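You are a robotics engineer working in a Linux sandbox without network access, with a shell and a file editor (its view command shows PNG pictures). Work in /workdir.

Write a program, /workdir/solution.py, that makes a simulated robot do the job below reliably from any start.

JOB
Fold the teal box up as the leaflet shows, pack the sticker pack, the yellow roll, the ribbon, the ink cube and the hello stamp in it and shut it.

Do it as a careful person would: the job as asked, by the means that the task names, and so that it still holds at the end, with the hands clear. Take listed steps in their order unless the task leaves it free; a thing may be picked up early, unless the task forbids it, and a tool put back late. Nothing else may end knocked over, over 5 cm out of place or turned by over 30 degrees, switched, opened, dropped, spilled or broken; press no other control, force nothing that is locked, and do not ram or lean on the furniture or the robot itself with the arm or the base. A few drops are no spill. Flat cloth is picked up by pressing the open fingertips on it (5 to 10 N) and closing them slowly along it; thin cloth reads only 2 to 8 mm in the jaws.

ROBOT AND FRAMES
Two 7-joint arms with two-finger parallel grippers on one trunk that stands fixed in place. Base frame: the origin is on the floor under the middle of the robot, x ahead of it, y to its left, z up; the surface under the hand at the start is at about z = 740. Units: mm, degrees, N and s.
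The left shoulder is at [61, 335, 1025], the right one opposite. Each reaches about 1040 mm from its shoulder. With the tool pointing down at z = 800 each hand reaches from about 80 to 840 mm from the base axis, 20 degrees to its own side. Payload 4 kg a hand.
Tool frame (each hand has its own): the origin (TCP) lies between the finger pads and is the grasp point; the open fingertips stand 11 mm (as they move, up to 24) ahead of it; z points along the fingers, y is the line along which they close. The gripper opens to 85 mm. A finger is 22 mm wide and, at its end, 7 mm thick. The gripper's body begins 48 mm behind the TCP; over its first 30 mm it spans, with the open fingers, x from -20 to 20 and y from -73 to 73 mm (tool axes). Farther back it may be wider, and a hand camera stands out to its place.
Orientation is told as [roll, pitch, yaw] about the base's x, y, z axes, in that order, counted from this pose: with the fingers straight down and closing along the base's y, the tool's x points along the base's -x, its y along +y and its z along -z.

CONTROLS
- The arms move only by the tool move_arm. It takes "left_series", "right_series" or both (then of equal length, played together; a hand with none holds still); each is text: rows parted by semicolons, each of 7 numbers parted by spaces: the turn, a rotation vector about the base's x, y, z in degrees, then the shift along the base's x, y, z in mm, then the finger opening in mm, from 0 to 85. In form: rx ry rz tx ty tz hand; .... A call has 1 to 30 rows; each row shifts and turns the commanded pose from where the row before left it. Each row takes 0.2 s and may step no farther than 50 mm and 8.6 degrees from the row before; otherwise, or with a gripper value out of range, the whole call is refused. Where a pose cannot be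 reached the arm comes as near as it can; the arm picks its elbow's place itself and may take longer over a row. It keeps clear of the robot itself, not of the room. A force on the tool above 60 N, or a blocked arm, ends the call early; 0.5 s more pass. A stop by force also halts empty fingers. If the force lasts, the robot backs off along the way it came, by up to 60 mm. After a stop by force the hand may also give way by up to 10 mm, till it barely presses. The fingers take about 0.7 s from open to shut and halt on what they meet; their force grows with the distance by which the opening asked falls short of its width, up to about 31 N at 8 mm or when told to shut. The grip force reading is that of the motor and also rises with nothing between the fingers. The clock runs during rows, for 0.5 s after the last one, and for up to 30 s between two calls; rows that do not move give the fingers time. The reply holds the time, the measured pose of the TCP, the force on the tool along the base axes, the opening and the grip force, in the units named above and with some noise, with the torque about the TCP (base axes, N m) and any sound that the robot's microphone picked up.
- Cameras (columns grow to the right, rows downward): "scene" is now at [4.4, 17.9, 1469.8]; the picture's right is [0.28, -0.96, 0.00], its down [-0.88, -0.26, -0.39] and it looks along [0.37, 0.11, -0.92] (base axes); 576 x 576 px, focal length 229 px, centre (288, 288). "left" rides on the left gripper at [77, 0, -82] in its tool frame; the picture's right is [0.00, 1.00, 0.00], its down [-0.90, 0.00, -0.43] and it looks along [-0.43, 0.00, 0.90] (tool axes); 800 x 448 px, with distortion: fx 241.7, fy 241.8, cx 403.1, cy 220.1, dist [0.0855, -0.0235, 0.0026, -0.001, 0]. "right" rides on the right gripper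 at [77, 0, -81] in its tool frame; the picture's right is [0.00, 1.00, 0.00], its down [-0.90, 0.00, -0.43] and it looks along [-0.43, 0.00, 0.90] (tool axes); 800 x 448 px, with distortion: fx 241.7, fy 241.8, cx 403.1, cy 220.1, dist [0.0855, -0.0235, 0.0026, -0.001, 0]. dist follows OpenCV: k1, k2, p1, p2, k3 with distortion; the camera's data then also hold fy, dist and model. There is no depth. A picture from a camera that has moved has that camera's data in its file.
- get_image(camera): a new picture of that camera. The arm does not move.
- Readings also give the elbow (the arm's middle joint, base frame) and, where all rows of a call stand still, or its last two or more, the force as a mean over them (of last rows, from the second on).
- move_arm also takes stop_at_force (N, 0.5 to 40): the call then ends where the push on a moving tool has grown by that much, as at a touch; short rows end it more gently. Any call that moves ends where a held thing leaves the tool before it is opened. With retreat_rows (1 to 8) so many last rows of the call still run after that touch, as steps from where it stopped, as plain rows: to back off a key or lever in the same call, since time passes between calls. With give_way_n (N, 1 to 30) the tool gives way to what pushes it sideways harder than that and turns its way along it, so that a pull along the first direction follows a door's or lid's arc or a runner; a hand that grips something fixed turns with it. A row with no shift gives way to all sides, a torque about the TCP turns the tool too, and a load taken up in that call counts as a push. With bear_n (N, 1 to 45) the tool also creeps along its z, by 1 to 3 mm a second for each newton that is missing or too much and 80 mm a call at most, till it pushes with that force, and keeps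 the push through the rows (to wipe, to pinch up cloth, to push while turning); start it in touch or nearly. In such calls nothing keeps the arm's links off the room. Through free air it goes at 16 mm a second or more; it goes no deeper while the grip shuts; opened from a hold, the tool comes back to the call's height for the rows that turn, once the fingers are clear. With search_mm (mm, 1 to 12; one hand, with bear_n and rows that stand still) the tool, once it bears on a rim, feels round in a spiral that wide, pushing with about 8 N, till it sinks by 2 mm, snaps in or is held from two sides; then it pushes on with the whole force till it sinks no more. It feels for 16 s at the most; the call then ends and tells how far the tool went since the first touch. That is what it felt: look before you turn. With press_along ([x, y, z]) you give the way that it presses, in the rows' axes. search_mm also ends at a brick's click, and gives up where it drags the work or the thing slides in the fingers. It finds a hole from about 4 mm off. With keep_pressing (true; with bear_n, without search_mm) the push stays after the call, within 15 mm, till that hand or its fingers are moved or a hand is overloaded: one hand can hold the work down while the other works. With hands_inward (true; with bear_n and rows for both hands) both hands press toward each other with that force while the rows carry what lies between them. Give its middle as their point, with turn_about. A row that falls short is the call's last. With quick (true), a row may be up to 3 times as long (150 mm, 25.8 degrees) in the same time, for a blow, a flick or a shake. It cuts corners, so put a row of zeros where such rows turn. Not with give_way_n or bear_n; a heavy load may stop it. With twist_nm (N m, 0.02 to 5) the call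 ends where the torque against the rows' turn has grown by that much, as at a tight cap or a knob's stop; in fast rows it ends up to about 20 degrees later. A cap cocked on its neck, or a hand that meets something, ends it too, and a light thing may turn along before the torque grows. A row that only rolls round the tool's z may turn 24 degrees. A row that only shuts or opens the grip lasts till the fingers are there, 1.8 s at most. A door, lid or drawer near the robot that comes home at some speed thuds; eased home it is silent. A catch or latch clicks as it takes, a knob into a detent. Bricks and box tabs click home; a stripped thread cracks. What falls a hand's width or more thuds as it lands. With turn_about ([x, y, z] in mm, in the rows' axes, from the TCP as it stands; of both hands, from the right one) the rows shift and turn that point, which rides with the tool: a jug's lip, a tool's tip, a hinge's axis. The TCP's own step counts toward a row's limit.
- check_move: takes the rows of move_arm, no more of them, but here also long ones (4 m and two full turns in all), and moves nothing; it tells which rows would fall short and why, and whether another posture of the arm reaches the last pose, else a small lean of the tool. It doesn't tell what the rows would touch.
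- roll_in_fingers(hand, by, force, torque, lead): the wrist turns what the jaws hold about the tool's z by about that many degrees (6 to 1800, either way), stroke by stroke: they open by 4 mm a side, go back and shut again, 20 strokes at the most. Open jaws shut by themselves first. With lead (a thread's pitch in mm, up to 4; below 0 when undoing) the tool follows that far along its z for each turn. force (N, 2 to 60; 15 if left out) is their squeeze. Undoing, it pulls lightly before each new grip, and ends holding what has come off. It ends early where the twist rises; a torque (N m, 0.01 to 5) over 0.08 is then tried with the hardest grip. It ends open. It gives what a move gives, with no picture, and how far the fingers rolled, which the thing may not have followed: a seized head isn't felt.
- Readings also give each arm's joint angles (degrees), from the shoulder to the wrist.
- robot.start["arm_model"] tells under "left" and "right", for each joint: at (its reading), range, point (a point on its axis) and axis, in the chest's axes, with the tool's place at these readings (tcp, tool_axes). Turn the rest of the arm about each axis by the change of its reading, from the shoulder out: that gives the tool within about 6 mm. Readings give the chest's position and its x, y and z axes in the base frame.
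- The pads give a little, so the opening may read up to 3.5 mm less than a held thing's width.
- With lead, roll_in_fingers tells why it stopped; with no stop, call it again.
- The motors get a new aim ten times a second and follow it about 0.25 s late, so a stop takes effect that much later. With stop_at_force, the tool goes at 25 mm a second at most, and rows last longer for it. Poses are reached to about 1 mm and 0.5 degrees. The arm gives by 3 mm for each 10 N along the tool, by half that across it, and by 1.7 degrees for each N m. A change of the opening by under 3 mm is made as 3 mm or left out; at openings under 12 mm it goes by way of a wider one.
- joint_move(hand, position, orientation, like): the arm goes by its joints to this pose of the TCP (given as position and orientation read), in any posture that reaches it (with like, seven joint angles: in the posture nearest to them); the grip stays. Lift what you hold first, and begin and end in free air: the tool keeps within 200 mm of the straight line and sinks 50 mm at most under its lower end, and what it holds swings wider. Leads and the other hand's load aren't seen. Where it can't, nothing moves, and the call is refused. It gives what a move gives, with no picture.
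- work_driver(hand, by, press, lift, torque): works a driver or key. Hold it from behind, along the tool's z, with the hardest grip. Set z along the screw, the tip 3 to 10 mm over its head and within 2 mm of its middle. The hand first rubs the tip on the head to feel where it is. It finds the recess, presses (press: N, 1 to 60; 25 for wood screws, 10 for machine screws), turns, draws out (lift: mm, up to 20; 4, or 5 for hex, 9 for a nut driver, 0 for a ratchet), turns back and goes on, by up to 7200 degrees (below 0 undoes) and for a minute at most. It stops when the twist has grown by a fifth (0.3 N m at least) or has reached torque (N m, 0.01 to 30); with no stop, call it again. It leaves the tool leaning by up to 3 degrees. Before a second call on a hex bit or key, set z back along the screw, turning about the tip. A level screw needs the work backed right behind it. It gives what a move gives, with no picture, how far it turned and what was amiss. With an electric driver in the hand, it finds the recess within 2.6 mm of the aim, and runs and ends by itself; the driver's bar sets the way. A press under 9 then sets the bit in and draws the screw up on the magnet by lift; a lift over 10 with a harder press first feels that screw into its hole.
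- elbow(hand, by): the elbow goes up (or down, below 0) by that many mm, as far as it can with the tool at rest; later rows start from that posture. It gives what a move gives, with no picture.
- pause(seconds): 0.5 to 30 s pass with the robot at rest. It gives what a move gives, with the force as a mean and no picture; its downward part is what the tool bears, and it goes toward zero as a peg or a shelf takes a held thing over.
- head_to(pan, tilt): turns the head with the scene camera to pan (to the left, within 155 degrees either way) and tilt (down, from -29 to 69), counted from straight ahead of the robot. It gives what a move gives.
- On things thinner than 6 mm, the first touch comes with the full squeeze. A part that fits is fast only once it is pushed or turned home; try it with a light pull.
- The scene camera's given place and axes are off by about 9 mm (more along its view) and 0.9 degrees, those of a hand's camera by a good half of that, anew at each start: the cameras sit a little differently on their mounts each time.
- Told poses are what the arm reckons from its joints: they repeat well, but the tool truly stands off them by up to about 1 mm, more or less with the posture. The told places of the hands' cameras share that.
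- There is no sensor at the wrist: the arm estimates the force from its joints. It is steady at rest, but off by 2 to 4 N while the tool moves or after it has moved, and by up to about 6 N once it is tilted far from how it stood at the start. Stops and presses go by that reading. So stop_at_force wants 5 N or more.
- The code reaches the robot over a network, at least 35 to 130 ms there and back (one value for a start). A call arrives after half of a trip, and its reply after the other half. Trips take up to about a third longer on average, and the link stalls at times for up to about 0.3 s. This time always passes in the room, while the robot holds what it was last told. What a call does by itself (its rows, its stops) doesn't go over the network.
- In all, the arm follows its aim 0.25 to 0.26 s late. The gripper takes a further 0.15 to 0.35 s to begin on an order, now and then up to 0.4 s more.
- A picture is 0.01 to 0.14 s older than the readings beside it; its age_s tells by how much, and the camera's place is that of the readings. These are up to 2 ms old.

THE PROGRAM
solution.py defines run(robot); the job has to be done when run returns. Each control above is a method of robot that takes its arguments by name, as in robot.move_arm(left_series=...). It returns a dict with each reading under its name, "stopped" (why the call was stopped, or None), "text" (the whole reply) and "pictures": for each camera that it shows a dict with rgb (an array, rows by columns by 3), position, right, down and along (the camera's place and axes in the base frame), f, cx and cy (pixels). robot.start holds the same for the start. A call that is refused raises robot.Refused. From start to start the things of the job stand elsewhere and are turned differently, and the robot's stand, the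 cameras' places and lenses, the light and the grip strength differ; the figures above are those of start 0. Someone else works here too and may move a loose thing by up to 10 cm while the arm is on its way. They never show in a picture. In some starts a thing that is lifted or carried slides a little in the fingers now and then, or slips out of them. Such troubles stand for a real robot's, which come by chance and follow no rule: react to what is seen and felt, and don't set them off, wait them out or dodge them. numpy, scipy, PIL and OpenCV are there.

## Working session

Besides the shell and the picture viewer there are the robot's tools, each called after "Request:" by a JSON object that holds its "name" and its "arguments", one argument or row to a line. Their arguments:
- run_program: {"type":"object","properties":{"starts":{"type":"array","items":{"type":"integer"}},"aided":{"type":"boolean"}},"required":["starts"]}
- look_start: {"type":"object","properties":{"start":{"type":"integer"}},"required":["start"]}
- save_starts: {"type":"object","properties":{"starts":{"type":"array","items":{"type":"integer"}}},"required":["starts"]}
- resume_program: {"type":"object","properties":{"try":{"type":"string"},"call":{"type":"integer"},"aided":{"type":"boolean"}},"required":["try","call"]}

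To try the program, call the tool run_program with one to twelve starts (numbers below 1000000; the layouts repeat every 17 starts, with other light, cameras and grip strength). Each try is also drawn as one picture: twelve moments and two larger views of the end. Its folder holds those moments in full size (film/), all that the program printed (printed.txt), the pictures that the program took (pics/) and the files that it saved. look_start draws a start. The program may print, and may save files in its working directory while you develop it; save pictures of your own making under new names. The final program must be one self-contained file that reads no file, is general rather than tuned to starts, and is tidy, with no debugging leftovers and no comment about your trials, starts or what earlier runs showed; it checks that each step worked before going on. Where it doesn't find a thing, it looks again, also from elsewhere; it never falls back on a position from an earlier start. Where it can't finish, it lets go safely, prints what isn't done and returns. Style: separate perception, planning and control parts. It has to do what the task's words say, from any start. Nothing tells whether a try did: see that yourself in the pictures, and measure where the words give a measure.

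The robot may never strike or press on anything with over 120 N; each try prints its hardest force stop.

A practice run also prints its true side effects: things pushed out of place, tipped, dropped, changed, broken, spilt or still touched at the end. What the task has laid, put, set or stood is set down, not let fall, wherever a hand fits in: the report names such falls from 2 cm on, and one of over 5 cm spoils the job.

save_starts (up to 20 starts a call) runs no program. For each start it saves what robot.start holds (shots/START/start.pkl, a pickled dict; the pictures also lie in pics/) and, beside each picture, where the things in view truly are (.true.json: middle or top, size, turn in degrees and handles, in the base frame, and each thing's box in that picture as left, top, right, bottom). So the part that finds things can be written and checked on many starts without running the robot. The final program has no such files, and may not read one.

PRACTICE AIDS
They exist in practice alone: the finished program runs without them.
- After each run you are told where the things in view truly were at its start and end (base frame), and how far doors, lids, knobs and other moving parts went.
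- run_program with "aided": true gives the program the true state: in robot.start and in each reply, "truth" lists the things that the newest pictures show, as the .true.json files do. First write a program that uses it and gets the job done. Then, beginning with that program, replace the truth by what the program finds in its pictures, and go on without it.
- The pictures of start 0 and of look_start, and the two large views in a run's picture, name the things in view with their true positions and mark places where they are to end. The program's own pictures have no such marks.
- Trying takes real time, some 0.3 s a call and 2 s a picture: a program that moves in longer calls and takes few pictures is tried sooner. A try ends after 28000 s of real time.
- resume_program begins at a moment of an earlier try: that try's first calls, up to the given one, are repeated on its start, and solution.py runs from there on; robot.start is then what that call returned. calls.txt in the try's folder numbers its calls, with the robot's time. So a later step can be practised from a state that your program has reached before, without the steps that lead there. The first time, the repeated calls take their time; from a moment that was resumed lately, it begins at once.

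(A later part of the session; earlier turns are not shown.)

```bash
cd /workdir; cat -n src/p3_control.py | sed -n 1,330p
```

```text
     1	
     2	
     3	# ======================================================================================
     4	# Control
     5	# ======================================================================================
     6	
     7	class Arms:
     8	    """Moves the two hands through poses that are given in the frame of `box`."""
     9	
    10	    def __init__(self, robot):
    11	        self.robot, self.reading = robot, robot.start
    12	        self.box = Box(0, 0, 0)
    13	        self.aims, self.clicks = {}, 0
    14	        for hand in HANDS:
    15	            position = vec(*self.reading[hand + '_position'])
    16	            bearing = arm_to(hand, position, (0, 0, 0))[1]
    17	            yaw = bearing + SIGNS[hand] * (170 - self.reading[hand + '_joint angles'][6])
    18	            self.aims[hand] = Pose(position, vec(yaw, 0, 0), min(85.0, self.width(hand)))
    19	            self.take_measured(hand)
    20	
    21	    def width(self, hand):
    22	        return self.reading[hand + '_width']
    23	
    24	    def force(self, hand):
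    25	        return vec(*self.reading[hand + '_ft_force']) @ about_z(self.box.yaw)
    26	
    27	    def aim(self, hand):
    28	        aim = self.aims[hand]
    29	        return Pose(self.box.from_base(aim.position), turned(aim.attitude, -self.box.yaw))
    30	
    31	    def take_measured(self, hand):
    32	        axes = Rotation.from_euler('xyz', self.reading[hand + '_orientation'], degrees=True).as_matrix()
    33	        self.aims[hand] = self.aims[hand]._replace(
    34	            position=vec(*self.reading[hand + '_position']),
    35	            attitude=attitude_of(axes @ POINTING_DOWN, self.aims[hand].attitude[0]))
    36	
    37	    def _rows(self, hand, poses, step):
    38	        rows, last = [], self.aims[hand]
    39	        for pose in poses:
    40	            position = last.position if pose.position is None else self.box.to_base(pose.position)
    41	            attitude = last.attitude if pose.attitude is None else turned(vec(*pose.attitude), self.box.yaw)
    42	            width = last.width if pose.width is None else float(np.clip(pose.width, 0, 85))
    43	            count = math.ceil(max(1, np.linalg.norm(position - last.position) / step,
    44	                                  np.linalg.norm(attitude - last.attitude) / 7.5))
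    45	            rows += [Pose(p, a, width) for p, a in zip(np.linspace(last.position, position, count + 1)[1:],
    46	                                                       np.linspace(last.attitude, attitude, count + 1)[1:])]
    47	            last = rows[-1]
    48	        return rows
    49	
    50	    def _series(self, hand, rows):
    51	        texts = []
    52	        for row in rows:
    53	            last, self.aims[hand] = self.aims[hand], row
    54	            turn = Rotation.from_matrix(tool_axes(row.attitude) @ tool_axes(last.attitude).T).as_rotvec(degrees=True)
    55	            texts.append(' '.join(f'{value:.3f}' for value in (*turn, *(row.position - last.position), row.width)))
    56	        return ';'.join(texts)
    57	
    58	    def move(self, paths, step=45, carrying=False, **options):
    59	        """Plays the hands' paths together.  Returns whether a touch ended it, if one was asked for."""
    60	        rows = {hand: self._rows(hand, paths.get(hand, ()), step) for hand in HANDS}
    61	        count = max(map(len, rows.values()))
    62	        for hand in HANDS:
    63	            rows[hand] += (rows[hand][-1:] or [self.aims[hand]]) * (count - len(rows[hand]))
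    64	        done = 0
    65	        while done < count:
    66	            before = dict(self.aims)
    67	            series = {hand + '_series': self._series(hand, rows[hand][done:done + 30]) for hand in HANDS}
    68	            try:
    69	                self.reading = self.robot.move_arm(**series, **options)
    70	            except self.robot.Refused as refusal:
    71	                self.aims = before
    72	                raise Setback(f'a move was refused: {refusal}')
    73	            self.clicks += self.reading['text'].partition('heard:')[2].partition('\n')[0].count('click')
    74	            stop = self.reading['stopped'] or ''
    75	            short = 'out of reach' in self.reading['text']
    76	            if not stop and not short:
    77	                done += 30
    78	                continue
    79	            row = re.search(r'row (\d+)', stop or self.reading['text'])
    80	            done += int(row.group(1)) if row else 1
    81	            misses = []
    82	            for hand in HANDS:
    83	                self.aims[hand] = aim = rows[hand][min(done, count) - 1]
    84	                if stop or f'{hand} hand out of reach' in self.reading['text']:
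    85	                    self.take_measured(hand)
    86	                misses.append(math.dist(aim.position, self.aims[hand].position))
    87	            if 'held thing left' in stop:
    88	                if carrying:
    89	                    raise Setback('it slipped out of the fingers')
    90	                done -= 1
    91	            elif short:
    92	                if max(misses) > 25:
    93	                    raise Setback('a pose was out of reach')
    94	            elif 'stop_at_force' in options:
    95	                return True
    96	            else:
    97	                raise Setback(stop)
    98	        return False
    99	
   100	    def go(self, hand, *poses, **options):
   101	        return self.move({hand: poses}, **options)
   102	
   103	    def shift(self, hand, *shift, wait=0, **options):
   104	        return self.go(hand, nudged(self.aim(hand), *shift), *[STILL] * wait, **options)
   105	
   106	    def settle(self, hand, *poses, **options):
   107	        """Ends in free air and takes up the small lag of the arm there."""
   108	        self.go(hand, *poses, STILL, STILL, **options)
   109	        self.aims[hand] = self.aims[hand]._replace(position=vec(*self.reading[hand + '_position']))
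   110	
   111	    def press(self, hand, force):
   112	        """From just above the card, presses straight down on it, as far as the arm may be bent."""
   113	        free, depth = self.force(hand), 13
   114	        self.shift(hand, 0, 0, -depth, wait=2, step=4)
   115	        for _ in range(4):
   116	            felt = self.force(hand) - free
   117	            aside = np.where(np.abs(felt[:2]) > 4, felt[:2], 0)
   118	            deeper = min(np.clip((force - felt[2]) / 2, -3, 9), 30 - depth)
   119	            if deeper < 1.5 and not aside.any():
   120	                break
   121	            depth += deeper
   122	            self.shift(hand, *np.clip(aside / 2, -5, 5), -deeper, wait=2, step=4)
   123	        if (self.force(hand) - free)[2] < force / 3:
   124	            raise Setback('the card is not held down')
   125	
   126	
   127	class Job:
   128	    """The steps of the job.  Each is looked at afterwards and tried again if it did not work."""
   129	
   130	    TRIES = 4
   131	
   132	    def __init__(self, robot):
   133	        self.robot, self.arms = robot, Arms(robot)
   134	        self.mounts, self.things = {}, {}
   135	        self.table = self.clutter = self.hold = self.load = None
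   136	
   137	    @property
   138	    def box(self):
   139	        return self.arms.box
   140	
   141	    @box.setter
   142	    def box(self, box):
   143	        self.arms.box = box
   144	
   145	    # ---- looking ---------------------------------------------------------------------
   146	
   147	    def view(self, camera):
   148	        return View(camera, self.robot.get_image(camera=camera)['pictures'][camera], self.mounts.get(camera))
   149	
   150	    def scene_views(self):
   151	        """The scene from the head as it is, then turned to other sides."""
   152	        yield self.view('scene')
   153	        for pan, tilt in ((0, 62), (-25, 60), (25, 60), (0, 62)):
   154	            self.robot.head_to(pan=pan, tilt=tilt)
   155	            yield self.view('scene')
   156	
   157	    def lookout(self, v, z, yaw):
   158	        """A pose over the box's middle line from which to look down, with a yaw in the base frame."""
   159	        point = self.box.to_base((0, v, z))
   160	        point[0] = max(330, min(point[0], foot_near(self.table, -1000, 1000) - 125))
   161	        return Pose(self.box.from_base(point), (yaw - self.box.yaw, 0, 0), 0)
   162	
   163	    def survey(self):
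   164	        """Finds the blank, calibrates the cameras on it and maps the table."""
   165	        for scene in self.scene_views():
   166	            box = search_box(scene, Box(450, -200, 0), range(-180, 180, 12))
   167	            if box is None:
   168	                continue
   169	            self.box = search_box(scene, box, box.yaw + np.arange(-8, 9, 2))
   170	            self.table = find_table(scene, self.box)
   171	            if abs(self.box.yaw) > 60 or self.box.y > 50:
   172	                raise Failure('the blank lies where the arms cannot work on it')
   173	            views = [scene]
   174	            for left_yaw, right_yaw, z in ((250, -90, 140), (180, -180, 100), (90, -265, 160)):
   175	                self.arms.move({LEFT: [self.lookout(150, z, left_yaw), STILL],
   176	                                RIGHT: [self.lookout(-170, z, right_yaw), STILL]})
   177	                views += [self.view(hand) for hand in HANDS]
   178	            box, mounts = calibrate(views, self.box)
   179	            if min(agreement([view], box) for view in views) > 0.3:
   180	                self.box, self.mounts = box, mounts
   181	                self.table = find_table(scene, box)
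   182	                self.notice(scene)
   183	                self.clutter = find_clutter(scene, box, self.table, self.things.values())
   184	                return
   185	            self.stand_aside()
   186	        raise Failure('the blank was not found')
   187	
   188	    def measure(self, cameras=HANDS, choices=()):
   189	        views = [self.view(camera) for camera in cameras]
   190	        box = measure_box(views, self.box, choices)
   191	        if agreement(views, box) < 0.3:
   192	            raise Setback('the box is not where it was')
   193	        self.box = box
   194	        return views
   195	
   196	    def find_box_again(self, choices):
   197	        """Looks at the box from above and, if it has moved far, seeks it with the head."""
   198	        scenes = self.scene_views()
   199	        while True:
   200	            self.travel({LEFT: self.lookout(150, 200, 180), RIGHT: self.lookout(-170, 200, -180)}, 200)
   201	            try:
   202	                return self.measure(choices=choices)
   203	            except Setback:
   204	                self.stand_aside()
   205	                scene = next(scenes, None)
   206	                if scene is None:
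   207	                    raise Failure('the box was lost from sight')
   208	                box = search_box(scene, self.box, self.box.yaw + np.arange(-40, 41, 4))
   209	                self.box = refine_box([scene], box, (6, 4, 2)) if box else self.box
   210	
   211	    # ---- moving about ----------------------------------------------------------------
   212	
   213	    def let_go(self):
   214	        if self.hold:
   215	            hand, self.hold = self.hold.hand, None
   216	            self.arms.go(hand, above(self.arms.aim(hand), 36), step=8)
   217	
   218	    def flight(self, start, *poses):
   219	        """The path through these poses that keeps over the box and whatever stands about."""
   220	        obstacles = self.box.from_base(np.vstack([box_points(self.box)[::2], self.clutter]))
   221	        path = []
   222	        for pose in poses:
   223	            pose = pose._replace(attitude=start.attitude if pose.attitude is None else vec(*pose.attitude))
   224	            path += overflight(start, pose, obstacles) + [pose]
   225	            start = pose
   226	        return [pose for pose, following in zip(path, path[1:]) if following.position[2] != pose.position[2]
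   227	                or not np.allclose(following.position, pose.position)] + [path[-1], STILL]
   228	
   229	    def travel(self, targets, height):
   230	        """Lifts the hands and takes them above their target poses."""
   231	        if self.hold and self.hold.hand in targets:
   232	            self.let_go()
   233	        lifts = {hand: above(self.arms.aim(hand), min(height, 130)) for hand in targets
   234	                 if self.arms.aim(hand).position[2] < min(height, 130) - 1}
   235	        self.arms.move({hand: [pose] for hand, pose in lifts.items()})
   236	        self.arms.move({hand: self.flight(self.arms.aim(hand), above(pose, height)) for hand, pose in targets.items()})
   237	
   238	    def reach_over(self, hand, pose, height):
   239	        """Takes a hand above a pose, by way of the room in front of the leaflets."""
   240	        start, end = self.arms.aim(hand), above(pose, height)
   241	        if np.abs(np.r_[start.position[:2] - end.position[:2], start.attitude - end.attitude]).max() < 20:
   242	            return self.arms.go(hand, end, STILL)
   243	        start = above(start, max(start.position[2], 105))
   244	        detour = [way_out(pose, self.box, self.table) for pose in (start, end)]
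   245	        self.arms.go(hand, start, *self.flight(start, *detour, end))
   246	
   247	    def stand_aside(self, hands=HANDS):
   248	        """Takes hands up and out of the head's view of the table."""
   249	        for hand in hands:
   250	            pose = Pose(self.box.from_base(PARKING[hand]), vec(SIGNS[hand] * 180 - self.box.yaw, 0, 0))
   251	            if np.linalg.norm(pose.position - self.arms.aim(hand).position) > 10:
   252	                self.reach_over(hand, pose, pose.position[2])
   253	
   254	    def achieve(self, what, done, act, choices=()):
   255	        """Acts until the box is seen to be as it should."""
   256	        for attempt in range(self.TRIES):
   257	            if done():
   258	                return
   259	            try:
   260	                act(attempt)
   261	                self.measure(choices=choices)
   262	            except Setback as setback:
   263	                print(f'{what}: {setback}')
   264	                self.recover(choices)
   265	        if not done():
   266	            raise Failure(f'{what} did not work')
   267	
   268	    def recover(self, choices=()):
   269	        for _ in range(self.TRIES):
   270	            try:
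   271	                self.release()
   272	                return self.find_box_again(choices)
   273	            except Setback as setback:
   274	                print(f'drawing back: {setback}')
   275	        raise Failure('the hands cannot draw back')
   276	
   277	    def release(self):
   278	        """Opens a hand that pinches something and lifts it, then the one that holds the card down."""
   279	        self.put_back()
   280	        arms = self.arms
   281	        for hand in sorted(HANDS, key=lambda hand: arms.aims[hand].width == 0 and arms.width(hand) < 1.5):
   282	            if arms.width(hand) > arms.aims[hand].width + 1.5:
   283	                arms.go(hand, *[Pose(width=arms.width(hand) + 28)] * 4)
   284	            if arms.aim(hand).position[2] < 150:
   285	                arms.go(hand, above(arms.aim(hand), 150), step=15)
   286	        self.hold = None
   287	
   288	    def get_set(self, hand, start, hold, height=105):
   289	        """One hand above `start` and the other holding the card down, on a fresh look at the box."""
   290	        for _ in range(self.TRIES):
   291	            box = self.box
   292	            self.travel({hand: start, **({} if self.hold is hold else {hold.hand: hold.pose})}, height)
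   293	            if self.hold is hold:
   294	                return
   295	            self.measure()
   296	            if box.distance_to(self.box) < 10:
   297	                box = self.box
   298	                self.arms.go(hold.hand, above(hold.pose, 50))
   299	                self.arms.settle(hold.hand, hold.pose._replace(position=hold.pose.position + vec(0, 0, 3)), step=12)
   300	                self.hold = hold
   301	                self.arms.press(hold.hand, 36)
   302	                self.measure([hand])
   303	                if box.distance_to(self.box) < 10:
   304	                    return
   305	                self.let_go()
   306	        raise Setback('the box does not stay in place')
   307	
   308	    # ---- folding ---------------------------------------------------------------------
   309	
   310	    def crack(self, fold, force):
   311	        """Prises a flat panel up until its crease gives."""
   312	        arms, hand, helper = self.arms, fold.hand, other(fold.hand)
   313	        arms.go(hand, above(fold.ready(), 50))
   314	        arms.settle(hand, fold.ready(), step=15)
   315	        free, depth = arms.force(hand), 14
   316	        arms.go(hand, fold.pushing(-7), fold.pushing(4), step=4)
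   317	        arms.move({hand: [fold.pushing(depth), STILL, STILL], helper: [nudged(arms.aim(helper), *(8 * fold.out))]}, step=3)
   318	        missing = force - (arms.force(hand) - free) @ fold.out
   319	        if missing > 1.5:
   320	            depth += min(7, missing / 1.1)
   321	            arms.go(hand, fold.pushing(depth), STILL, step=3)
   322	        up, down = fold.prising(depth)
   323	        arms.go(hand, *up, step=3)
   324	        arms.move({hand: down, helper: [nudged(arms.aim(helper), *(-8 * fold.out))]}, step=4)
   325	
   326	    def fold_flat(self, fold, hold, height=105):
   327	        def act(attempt):
   328	            self.get_set(fold.hand, fold.ready(), hold, height)
   329	            if self.box.angle(fold.name) < 6:
   330	                self.crack(fold, 19 + 3 * attempt)
```

```bash
cd /workdir; cat -n src/p3_control.py | sed -n 330,660p
```

```text
   330	                self.crack(fold, 19 + 3 * attempt)
   331	            else:
   332	                self.arms.settle(fold.hand, above(fold.ready(), 50), fold.ready(), step=15)
   333	            top = fold.sweep + 2 * attempt * (self.box.angle(fold.name) > 30)
   334	            self.arms.go(fold.hand, *fold.lifting(), step=5)
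   335	            self.arms.go(fold.hand, *fold.sweeping(top), *[STILL] * (15 if top > 120 else 2))
   336	            self.arms.go(fold.hand, *fold.leaving(top), step=14)
   337	
   338	        self.achieve(f'folding the {fold.name}', lambda: self.box.angle(fold.name) >= fold.least, act, fold.choices())
   339	
   340	    def fold_ear(self, ear, hold):
   341	        def act(attempt):
   342	            self.get_set(ear.hand, ear.ready(), hold)
   343	            top = ear.sweep + 3 * attempt
   344	            self.arms.settle(ear.hand, ear.ready(), step=25)
   345	            self.arms.go(ear.hand, *ear.sweeping(top), *[STILL] * 15)
   346	            self.arms.go(ear.hand, *ear.leaving(top))
   347	
   348	        self.achieve(f'folding the {ear.name}', lambda: self.box.angle(ear.name) >= ear.least, act,
   349	                     ear.choices(self.box))
   350	
   351	    def slide_box(self, goal, hand, grip):
   352	        """Pinches a standing wall and slides the box over the table."""
   353	        def act(_):
   354	            if self.hold is None or self.hold.hand == hand:
   355	                self.travel({hand: grip, other(hand): self.lookout(-SIGNS[hand] * 170, 0, -SIGNS[hand] * 180)}, 105)
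   356	            self.arms.go(hand, above(grip, 100), STILL, STILL)
   357	            self.arms.go(hand, grip, step=20)
   358	            self.arms.go(hand, *[Pose(width=0)] * 4)
   359	            if not 1.2 < self.arms.width(hand) < 14:
   360	                raise Setback('the wall is not between the fingers')
   361	            watch = Pose(vec(0, -SIGNS[hand] * 170, 0), self.arms.aim(other(hand)).attitude * vec(1, 0, 0))
   362	            self.travel({other(hand): watch}, 150)
   363	            obstacles = np.vstack([leaflet_points(self.table)[::18], self.clutter,
   364	                                   *map(thing_points, self.things.values())])
   365	            for place in sliding_path(self.box, self.box.moved(*goal[:3]), grip.position, obstacles):
   366	                self.box = place
   367	                self.arms.move({hand: [grip._replace(width=None), STILL], other(hand): [above(watch, 150)]}, step=15)
   368	            self.arms.go(hand, *[Pose(width=grip.width)] * 3, above(grip, 105), step=25)
   369	
   370	        self.achieve('sliding the box', lambda: self.box.distance_to(goal) < 12, act)
   371	
   372	    def fold_sides(self):
   373	        """Raises one side, slides the blank by it to where there is room, raises the other."""
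   374	        first = first_side(self.box, self.table)
   375	        self.fold_flat(*SIDES[first])
   376	        fold = SIDES[first][0]
   377	        grip = tips_at(fold.hinge + 2 * fold.out + 20 * fold.away + vec(0, 0, 15), (fold.yaw, *(10 * fold.away[:2])), 45)
   378	        self.slide_box(work_place(self.box, self.table, self.things.values(), ROOM_TO_FOLD), fold.hand, grip)
   379	        self.fold_flat(*SIDES['near' if first == 'far' else 'far'])
   380	
   381	    def fold_ears(self):
   382	        for ear, hold in EARS:
   383	            self.fold_ear(ear, hold)
   384	
   385	    def curl_front(self):
   386	        def bend():
   387	            return sum(map(self.box.angle, FRONT_LOCKED))
   388	
   389	        def act(attempt):
   390	            self.get_set(LEFT, FRONT_EDGE.ready(), HOLD_BACK, 125)
   391	            if bend() < 10:
   392	                self.crack(FRONT_EDGE, 19 + 3 * attempt)
   393	            else:
   394	                self.arms.settle(LEFT, FRONT_EDGE.ready(), step=15)
   395	            up, over, back = curling_path()
   396	            self.arms.go(LEFT, *up, step=5)
   397	            self.arms.go(LEFT, *over, *[STILL] * 6, step=8)
   398	            self.arms.go(LEFT, *back, above(back[-1], 125), step=12)
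   399	
   400	        self.achieve('raising the front wall', lambda: bend() > 60, act, front_choices())
   401	
   402	    def roll_front(self):
   403	        """Rolls the inner wall over the ears and presses its tabs into their slots."""
   404	        def act(_):
   405	            (start,), over, down = rolling_path()
   406	            clicks = self.arms.clicks
   407	            self.get_set(LEFT, start, HOLD_BACK, 125)
   408	            self.arms.settle(LEFT, start, step=20)
   409	            self.arms.go(LEFT, *over, STILL, STILL, step=6)
   410	            for pose in down:
   411	                self.arms.go(LEFT, pose, *[STILL] * 3, step=5)
   412	            self.rock_tabs_home(clicks + 2)
   413	
   414	        self.achieve('locking the front wall', lambda: sum(map(self.box.angle, FRONT_LOCKED)) > 250, act, front_choices())
   415	
   416	    def rock_tabs_home(self, clicks):
   417	        """Shears the pinched inner wall up, if its tabs drag on the floor, then down till they click."""
   418	        arms = self.arms
   419	        for attempt in range(self.TRIES + 1):
   420	            arms.go(LEFT, *rocking_path(*[0] * 5), step=5)
   421	            if arms.width(LEFT) > 11.5:
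   422	                arms.go(LEFT, *rocking_path(7, 14, 20, 20, 12, 6, 0, 0, 0), step=5)
   423	            if arms.width(LEFT) < 11.5:
   424	                arms.go(LEFT, *rocking_path(-6, -12, *[-20 - 2 * attempt] * 3, -12, -6, 0, 0), step=5)
   425	            arms.go(LEFT, *[Pose(width=arms.width(LEFT) + 7)] * 4)
   426	            if arms.clicks >= clicks:
   427	                break
   428	        arms.go(LEFT, *[Pose(width=45)] * 4, above(arms.aim(LEFT), 110), step=20)
   429	        arms.shift(LEFT, 0, 60, 20, wait=1)
   430	
   431	    def fold_front(self):
   432	        self.curl_front()
   433	        self.roll_front()
   434	
   435	    def crease_back(self):
   436	        """Creases the back wall by tipping the tray up over it, which leaves the lid lying flat."""
   437	        goal = work_place(self.box, self.table, self.things.values(), ROOM_TO_TIP)
   438	        if abs(goal.y - self.box.y) > 14 or abs(goal.x - self.box.x) > 20 or abs(self.box.yaw) > 5:
   439	            self.slide_box(goal, LEFT, tips_at((0, 77.5, 22), (0, 0, 0), 35))
   440	
   441	        def act(_):
   442	            tilt = int(self.box.angle('back'))
   443	            self.get_set(LEFT, tray_lifter(tilt, -9), HOLD_BACK_WALL, 105 + 2 * tilt)
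   444	            self.arms.settle(LEFT, tray_lifter(tilt, -9), step=25)
   445	            self.arms.go(LEFT, *[tray_lifter(a, 7) for a in (tilt, *range(tilt + 4, 30, 4))], STILL, STILL, step=6)
   446	            self.arms.go(LEFT, *[tray_lifter(a, 6) for a in range(34, 96, 6)], *[STILL] * 20)
   447	            self.arms.go(LEFT, *[tray_lifter(a, 4) for a in range(86, 55, -6)], tray_lifter(52, 0), tray_lifter(50, -30))
   448	
   449	        self.box = self.box._replace(on_lid=True)
   450	        self.achieve('creasing the back wall', lambda: self.box.angle('back') > 28, act,
   451	                     [{'back': angle} for angle in np.arange(0, 61, 1.5)])
   452	
   453	    def fold_lid(self):
   454	        self.travel({RIGHT: LID_FOLDS[0].ready()}, 130)
   455	        for fold in LID_FOLDS:
   456	            self.fold_flat(fold, HOLD_LID)
   457	
   458	    def lower_tray(self):
   459	        def act(_):
   460	            tilt = self.box.angle('back')
   461	            self.travel({LEFT: on_rim(tilt + 6), RIGHT: Pose(vec(0, -290, 0), (-180, 0, 0), 0)}, 210)
   462	            self.measure()
   463	            self.arms.settle(LEFT, on_rim(tilt + 6), step=25)
   464	            self.arms.go(LEFT, *map(on_rim, np.linspace(tilt, 0, 9)), on_rim(0, 4), STILL, STILL, step=8)
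   465	            self.arms.go(LEFT, on_rim(0, -15), step=6)
   466	            self.arms.go(LEFT, above(on_rim(0), 130))
   467	            self.box = self.box._replace(on_lid=False)
   468	
   469	        self.achieve('lowering the tray', lambda: not self.box.on_lid, act)
   470	
   471	    # ---- packing ---------------------------------------------------------------------
   472	
   473	    def notice(self, view, around=None):
   474	        """Takes note of the things that a view shows and returns their names."""
   475	        things = find_things(view, self.table, self.box, around)
   476	        self.things.update(things)
   477	        return things.keys()
   478	
   479	    def plan(self, name):
   480	        others = [thing for thing in self.things.values() if thing.name != name]
   481	        obstacles = np.vstack([leaflet_points(self.table), box_points(self.box), self.clutter,
   482	                               *map(thing_points, others)])
   483	        for slot in itertools.islice(free_slots(name, self.box, others), 12):
   484	            transfer = plan_transfer(self.things[name], slot, self.box, obstacles)
   485	            if transfer:
   486	                return transfer
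   487	        return None
   488	
   489	    def look_in(self, hand=LEFT):
   490	        """Looks straight down into the tray."""
   491	        self.stand_aside([other(hand)])
   492	        yaw = 180 * SIGNS[hand] - self.box.yaw
   493	        self.reach_over(hand, Pose(vec(-45, 0, 0), vec(yaw, 0, 0), 85), 150)
   494	        view, = self.measure([hand])
   495	        return self.notice(view, self.box[:2])
   496	
   497	    def seek(self, name):
   498	        """Looks for a thing in the tray, then all over the table."""
   499	        self.things.pop(name, None)
   500	        if name in self.look_in():
   501	            return
   502	        self.stand_aside()
   503	        if not any(name in self.notice(scene) for scene in self.scene_views()):
   504	            for y in (0, 200, 400):
   505	                point = vec(max(380, self.table.near + 120), y, TABLE_TOP)
   506	                self.reach_over(LEFT, Pose(self.box.from_base(point), vec(170 - self.box.yaw, 0, 0), 85), 230)
   507	                if name in self.notice(self.view(LEFT)):
   508	                    return
   509	            raise Setback('it is not to be seen')
   510	
   511	    def home_in(self, name):
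   512	        """Brings a hand over the thing, till a close look shows it where the hand expects it."""
   513	        for _ in range(self.TRIES):
   514	            if name not in self.things:
   515	                self.seek(name)
   516	            known, transfer = self.things[name], self.plan(name)
   517	            if transfer is None:
   518	                del self.things[name]
   519	                raise Setback('there is no room to take it')
   520	            self.stand_aside([other(transfer.hand)])
   521	            self.reach_over(transfer.hand, transfer.grasp, 105)
   522	            if name not in self.notice(self.view(transfer.hand), known[1:3]):
   523	                del self.things[name]
   524	            elif math.dist(known[1:3], self.things[name][1:3]) < 12:
   525	                closer = self.plan(name)
   526	                if closer and closer.hand == transfer.hand:
   527	                    return closer
   528	        raise Setback('it was not found at close range')
   529	
   530	    def pick(self, name, transfer):
   531	        arms, hand, width = self.arms, transfer.hand, KINDS[name].width
   532	        self.reach_over(hand, transfer.grasp, 105)
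   533	        arms.go(hand, nudged(transfer.grasp, 0, 0, 28), STILL, step=30)
   534	        if arms.go(hand, transfer.grasp, step=10, stop_at_force=12):
   535	            raise Setback('the fingers met something on their way down')
   536	        arms.go(hand, *[Pose(width=width - 9)] * 5)
   537	        if abs(arms.width(hand) + 1 - width) > 4:
   538	            raise Setback('it is not between the fingers')
   539	        self.load = transfer
   540	
   541	    def place(self, transfer):
   542	        arms, hand = self.arms, transfer.hand
   543	        path = carrying_path(transfer, self.box, self.table)
   544	        arms.go(hand, path[0], step=15, carrying=True)
   545	        arms.go(hand, *path[1:], STILL, step=35, carrying=True)
   546	        box = self.box
   547	        self.measure([hand])
   548	        if box.distance_to(self.box) > 20:
   549	            raise Setback('the box has moved')
   550	        arms.go(hand, path[-1], STILL, carrying=True)
   551	        arms.go(hand, nudged(transfer.place, 0, 0, -2)._replace(width=None), step=10, stop_at_force=7, carrying=True)
   552	        if arms.aim(hand).position[2] > transfer.place.position[2] + 9:
   553	            raise Setback('it does not go down to the floor')
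   554	        self.unload(transfer.place)
   555	
   556	    def unload(self, pose):
   557	        hand, self.load = self.load.hand, None
   558	        self.arms.go(hand, *[Pose(width=pose.width)] * 4)
   559	        self.arms.go(hand, above(self.arms.aim(hand), 90), step=20)
   560	
   561	    def put_back(self):
   562	        """Sets what a hand still holds down where it was taken from."""
   563	        arms, load = self.arms, self.load
   564	        if load and arms.width(load.hand) > arms.aims[load.hand].width + 3:
   565	            grasp = load.grasp._replace(width=None)
   566	            lifted = above(arms.aim(load.hand), max(85, arms.aim(load.hand).position[2]))
   567	            arms.go(load.hand, lifted, way_out(lifted, self.box, self.table),
   568	                    way_out(above(grasp, 85), self.box, self.table), above(grasp, 85), nudged(grasp, 0, 0, 20))
   569	            arms.go(load.hand, grasp, step=10, stop_at_force=7)
   570	            self.unload(load.grasp)
   571	        self.load = None
   572	
   573	    def pack(self, name):
   574	        for _ in range(2 * self.TRIES):
   575	            try:
   576	                transfer = self.home_in(name)
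   577	                self.pick(name, transfer)
   578	                del self.things[name]
   579	                self.place(transfer)
   580	                self.look_in(transfer.hand)
   581	            except Setback as setback:
   582	                print(f'packing the {name}: {setback}')
   583	                self.recover()
   584	                self.look_in()
   585	            if name in self.things and is_packed(self.things[name], self.box):
   586	                return
   587	        raise Failure(f'the {name} could not be packed')
   588	
   589	    # ---- shutting --------------------------------------------------------------------
   590	
   591	    def shut(self):
   592	        def act(_):
   593	            arms = self.arms
   594	            start, path = lid_path(self.box.angle('back'), self.box.angle('lid'))
   595	            self.travel({LEFT: on_rim(0), RIGHT: start}, 200)
   596	            self.measure()
   597	            arms.settle(LEFT, on_rim(0, -8), step=25)
   598	            arms.go(LEFT, on_rim(0, 7), step=4)
   599	            arms.settle(RIGHT, start, step=25)
   600	            arms.go(RIGHT, *path, STILL, STILL, step=12)
   601	            arms.go(LEFT, on_rim(0, -8), nudged(on_rim(0, -8), 0, 45, 0), step=12)
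   602	            arms.move({RIGHT: [braced_pusher(a) for a in range(55, 71, 3)],
   603	                       LEFT: [nudged(flap_pusher(70, 55), 0, 30, 0)]}, step=12)
   604	            arms.settle(LEFT)
   605	            arms.go(LEFT, *[flap_pusher(70, a) for a in range(50, 116, 5)], STILL, STILL, step=6)
   606	            angles = range(72, 83, 2)
   607	            arms.move({RIGHT: [braced_pusher(a) for a in angles] + [STILL] * 2,
   608	                       LEFT: [flap_pusher(a, 185 - a) for a in angles]}, step=3)
   609	            arms.shift(LEFT, 0, 25, 5, step=8)
   610	            arms.shift(LEFT, 0, 70, 60)
   611	            arms.go(RIGHT, *[braced_pusher(a) for a in (84, 86, 88, 90)], braced_pusher(90, -2), *[STILL] * 10, step=3)
   612	            arms.shift(RIGHT, 0, -4, 10, step=4)
   613	            arms.shift(RIGHT, 0, -4, 25, wait=10, step=4)
   614	            arms.shift(RIGHT, 0, -40, 110, wait=5, step=20)
   615	            self.box = self.box.folded({'back': 88, 'lid': 91, 'flap': 87})
   616	
   617	        self.achieve('shutting the lid', lambda: self.box.angle('back') > 80 and self.box.angle('back') + self.box.angle('lid') > 176,
   618	                     act, lid_choices())
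   619	
   620	    def give_up(self):
   621	        try:
   622	            self.release()
   623	        except Setback as setback:
   624	            print(f'drawing back: {setback}')
   625	
   626	    # ---- the whole -------------------------------------------------------------------
   627	
   628	    def steps(self):
   629	        return [('finding the blank', self.survey),
   630	                ('the sides', self.fold_sides),
   631	                ('the ears', self.fold_ears),
   632	                ('the front wall', self.fold_front),
   633	                ('the back wall', self.crease_back),
   634	                ('the wings and the flap', self.fold_lid),
   635	                ('setting the tray down', self.lower_tray),
   636	                *[(f'packing the {name}', lambda name=name: self.pack(name)) for name in SLOTS],
   637	                ('shutting the box', self.shut)]
   638	
   639	
   640	def run(robot):
   641	    job = Job(robot)
   642	    steps = job.steps()
   643	    for index, (_, step) in enumerate(steps):
   644	        try:
   645	            step()
   646	        except (Failure, Setback) as problem:
   647	            print(f'Stopped, since {problem}. Not done: ' + ', '.join(name for name, _ in steps[index:]) + '.')
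   648	            job.give_up()
   649	            return
   650	    print('The box is folded, packed and shut.')
```

```bash
cd /workdir; cat mk.sh; echo ------; cat dev/hook.py 2>/dev/null | head -150; echo -----; cat dev/x_w.py; echo ----; cat dev/ed.py; echo ----; cat sum.sh; echo ---; cat lg.sh; ls dev; ls runs 2>/dev/null | tail -20; ls
```

```text
#!/bin/bash
# mk.sh [run|-] [call | sN (start of step N)] [stop-after|-] [experiment file]
cd /workdir; cat src/p*.py dev/hook.py $4 > solution.py
if [ -n "$1" ] && [ "$1" != - ]; then
python3 - "$1" "$2" <<'PY'
import sys, glob, pickle, os
d = sorted(glob.glob('/workdir/runs/%s*/' % sys.argv[1]))[-1]; k = sys.argv[2]
if os.path.exists(d+'states.pkl'):
    S = pickle.load(open(d+'states.pkl', 'rb'))
    st = next(s for n, s in sorted(S.items()) if s[1] == int(k[1:])) if k[0] == 's' else S[int(k)]
else:
    i, n, state, box, aims = pickle.load(open(d+'state%s.pkl' % k[1:], 'rb')); st = (n, i, dict(state, box=box, aims=aims))
pickle.dump(st, open('/workdir/dev/resume.pkl', 'wb')); print(d, 'call', st[0], 'step', st[1])
PY
sed -i "s#^_RESUME = None#_RESUME = '/workdir/dev/resume.pkl'#" solution.py; fi
if [ -n "$3" ] && [ "$3" != - ]; then sed -i "s#^_STOP_AFTER = None#_STOP_AFTER = $3#" solution.py; fi
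python3 -c "import solution"
------


# ---- practice hook ----
import pickle as _pk, sys as _sys, traceback as _tb
np.set_printoptions(suppress=True, precision=1, linewidth=200)
_RESUME = None
_STOP_AFTER = None
_WATCH = ()
_N = {'left side': 'far side', 'right side': 'near side', 'left front ear': 'far front ear', 'left back ear': 'far back ear', 'right front ear': 'near front ear',
      'right back ear': 'near back ear', 'front wall': 'front', 'wall top': 'rim', 'inner wall': 'inner', 'back wall': 'back', 'lid': 'lid', 'lid flap': 'flap',
      'left lid wing': 'far wing', 'right lid wing': 'near wing'}
class _Log:
    def __init__(s, robot):
        s.robot, s.start, s.Refused, s.n, s.t, s.truth, s.f, s.npic = robot, robot.start, robot.Refused, 0, 0, {}, open('log.txt', 'w'), 0
        s.states = {}
    def dump(s):
        job = s.job
        s.states[s.n] = (s.n, s.step, dict(mounts=job.mounts, clutter=job.clutter, table=job.table and tuple(job.table), things={n: tuple(t) for n, t in job.things.items()},
                         hold=next((k for k, v in globals().items() if k.startswith('HOLD_') and v is job.hold), None), box=tuple(job.box), aims={h: tuple(a) for h, a in job.arms.aims.items()}))
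    def say(s, *a): print('%d t%.0f' % (s.n, s.t), *a, file=s.f, flush=True)
    def __getattr__(s, name):
        def call(**k):
            r = getattr(s.robot, name)(**k); s.n += 1; s.t = r.get('time', s.t)
            for t in (r.get('truth') or []): s.truth[t['name']] = t
            fr = _sys._getframe(1)
            while fr.f_code.co_name in ('move', 'go', 'shift', 'settle', 'view', '<listcomp>'): fr = fr.f_back
            if name == 'move_arm':
                heard = re.search(r'heard:[^\n]*', r['text'])
                s.say('  .', fr.f_code.co_name, fr.f_lineno, *['%s %s F%s w%.1f' % (h[0], s.job.box.from_base(r[h+'_position']).round(), (vec(*r[h+'_ft_force']) @ about_z(s.job.box.yaw)).round(), r[h+'_width']) for h in HANDS],
                      s.job.angles(*_WATCH), heard.group(0) if heard else '', r['stopped'] or '', r['text'] if 'out of reach' in r['text'] else '')
            else: s.npic += name == 'get_image'; s.say('  .', name, k, 'pic', s.npic)
            s.dump()
            return r
        return call
def _dev(robot):
    log = _Log(robot); job = Job(log); log.job = job
    mb = measure_box
    def measure_box2(views, box, choices=()):
        b = mb(views, box, choices); T = log.truth
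        out = ['M', *['%.2f' % agreement([v], b) for v in views], 'all %.2f' % agreement(views, b), vec(*b[:3])]
        if 'teal box' in T:
            t = T['teal box']; c = (b.frames()[0][0] @ vec(0, 0, 1.5)+b.frames()[1][0])
            out += ['err', vec(c[0]-t['centre'][0], c[1]-t['centre'][1], wrap(b.yaw-t['yaw']-180))]
        for k, n in _N.items():
            t = T.get('teal box '+k, {}).get('now')
            if n in b.angles or (t and abs(t) > 3): out.append('%s %.0f/%s' % (''.join(w[0] for w in n.split()) if ' ' in n else n, b.angle(n), '?' if t is None else '%.0f' % t))
        log.say(*out)
        _pk.dump(dict(npic=log.npic, cams=[v.camera for v in views], box=tuple(box), choices=list(choices), out=tuple(b), mounts=job.mounts,
                      truth={n: T.get('teal box '+k, {}).get('now') for k, n in _N.items()}), open('m%03d.pkl' % log.n, 'wb'))
        return b
    globals()['measure_box'] = measure_box2
    ft = find_things
    def find_things2(view, table, box, around=None):
        things = ft(view, table, box, around); out = []
        for n, t in things.items():
            tr = log.truth.get(n)
            out.append('%s %s' % (n.split()[-1], np.r_[box.from_base((t.x, t.y, 0))[:2], t.yaw-box.yaw]) + (' e%s' % vec(t.x-tr['centre'][0], t.y-tr['centre'][1], 0 if t.kind.round else wrap(t.yaw-tr['yaw'], 90)) if tr else ''))
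        log.say('T', view.camera, *out); return things
    globals()['find_things'] = find_things2
    globals()['print'] = lambda *a, **k: (__import__('builtins').print(*a, **k), None if 'file' in k else log.say('!!', *a))
    steps = job.steps(); log.step = 0
    def angles(*names): return ' '.join('%s=%.1f' % (n, log.truth.get('teal box '+k, {}).get('now', -99)) for k, n in _N.items() if n in names)
    job.log, job.angles = log, angles
    if _RESUME:
        log.n, log.step, state = _pk.load(open(_RESUME, 'rb'))
        job.box = Box(*state['box']); job.arms.aims = {h: Pose(*a) for h, a in state['aims'].items()}
        job.mounts, job.clutter, job.table = state['mounts'], state['clutter'], Table(*state['table'])
        job.things = {n: Thing(*t) for n, t in state['things'].items()}
        job.hold = state['hold'] and globals()[state['hold']]
    try:
        if 'experiment' in globals():
            if not experiment(job, job.arms): return
        for i, (name, step) in list(enumerate(steps))[log.step:]:
            log.step = i; log.dump(); log.say('=====', i, name)
            try: step()
            except (Failure, Setback) as p:
                print('Stopped at', name, p); job.give_up(); return
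            if i == _STOP_AFTER: break
        print('done t=%.0f' % log.t)
    finally:
        log.dump(); _pk.dump(log.states, open('states.pkl', 'wb'))
run = _dev
-----

_WATCH = ('front', 'rim', 'inner')
----
class Ed:
    def __init__(s, n): s.p = [f for f in __import__('glob').glob('/workdir/src/p%d*.py' % n)][0]; s.s = open(s.p).read()
    def rep(s, a, b, all=False):
        assert s.s.count(a) == 1 or all and s.s.count(a), (s.s.count(a), a)
        s.s = s.s.replace(a, b); return s
    def between(s, a, b, new):
        i = s.s.index(a); j = s.s.index(b, i); s.s = s.s[:i]+new+s.s[j:]; return s
    def save(s): open(s.p, 'w').write(s.s)
----
#!/bin/bash
# sum.sh run-prefix : step times, setbacks, last measure
for d in /workdir/runs/$1*/; do echo "## $(basename $d)"; awk '/=====/{printf "%s@%s ", $4, $1} END{print ""}' $d/log.txt; grep '!!' $d/log.txt | cut -c1-170; grep ' M ' $d/log.txt | tail -1 | sed 's/  */ /g; s/.*err/err/' | cut -c1-220; done
---
#!/bin/bash
# lg.sh run [all] [from] [to]
f=$(ls -d /workdir/runs/$1*/ | tail -1)log.txt
if [ "$2" = all ]; then awk -v a=${3:-0} -v b=${4:-9999} '$1>=a && $1<=b' $f | grep -v get_image | sed 's/\. / /g; s/\.\]/]/g; s/  */ /g; s/\[ /[/g; s/-0\([] ]\)/0\1/g'; else grep -v '^[0-9]* t[0-9]*   \.' $f | awk -v a=${3:-0} -v b=${4:-9999} '$1>=a && $1<=b' | sed 's/  */ /g; s/\[ /[/g'; fi | cut -c1-${W:-260}
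base0.py
base1.py
base2.py
e1.py
e10.py
e11.py
e12.py
e13.py
e14.py
e15.py
e16.py
e17.py
e2.py
e3.py
e4.py
e5.py
e6.py
e7.py
e8.py
e9.py
ed.py
geo.py
hook.py
job.py
lib.py
mock.py
reg.py
resume.pkl
steps.py
t1.py
t2.py
tables.pkl
tools.py
x1.py
x2.py
x_flap.py
x_lean.py
x_w.py
045_start0
046_start0
047_start0
048_start0
049_start0
049_start10
049_start14
049_start4
049_start6
050_start0
051_start0
052_start14
053_start14
054_start14
055_start110
055_start18
055_start36
055_start54
055_start73
055_start92
dev
last.sh
lg.sh
mk.sh
mont.py
pics
runs
shots
solution.py
src
start0
sum.sh
```

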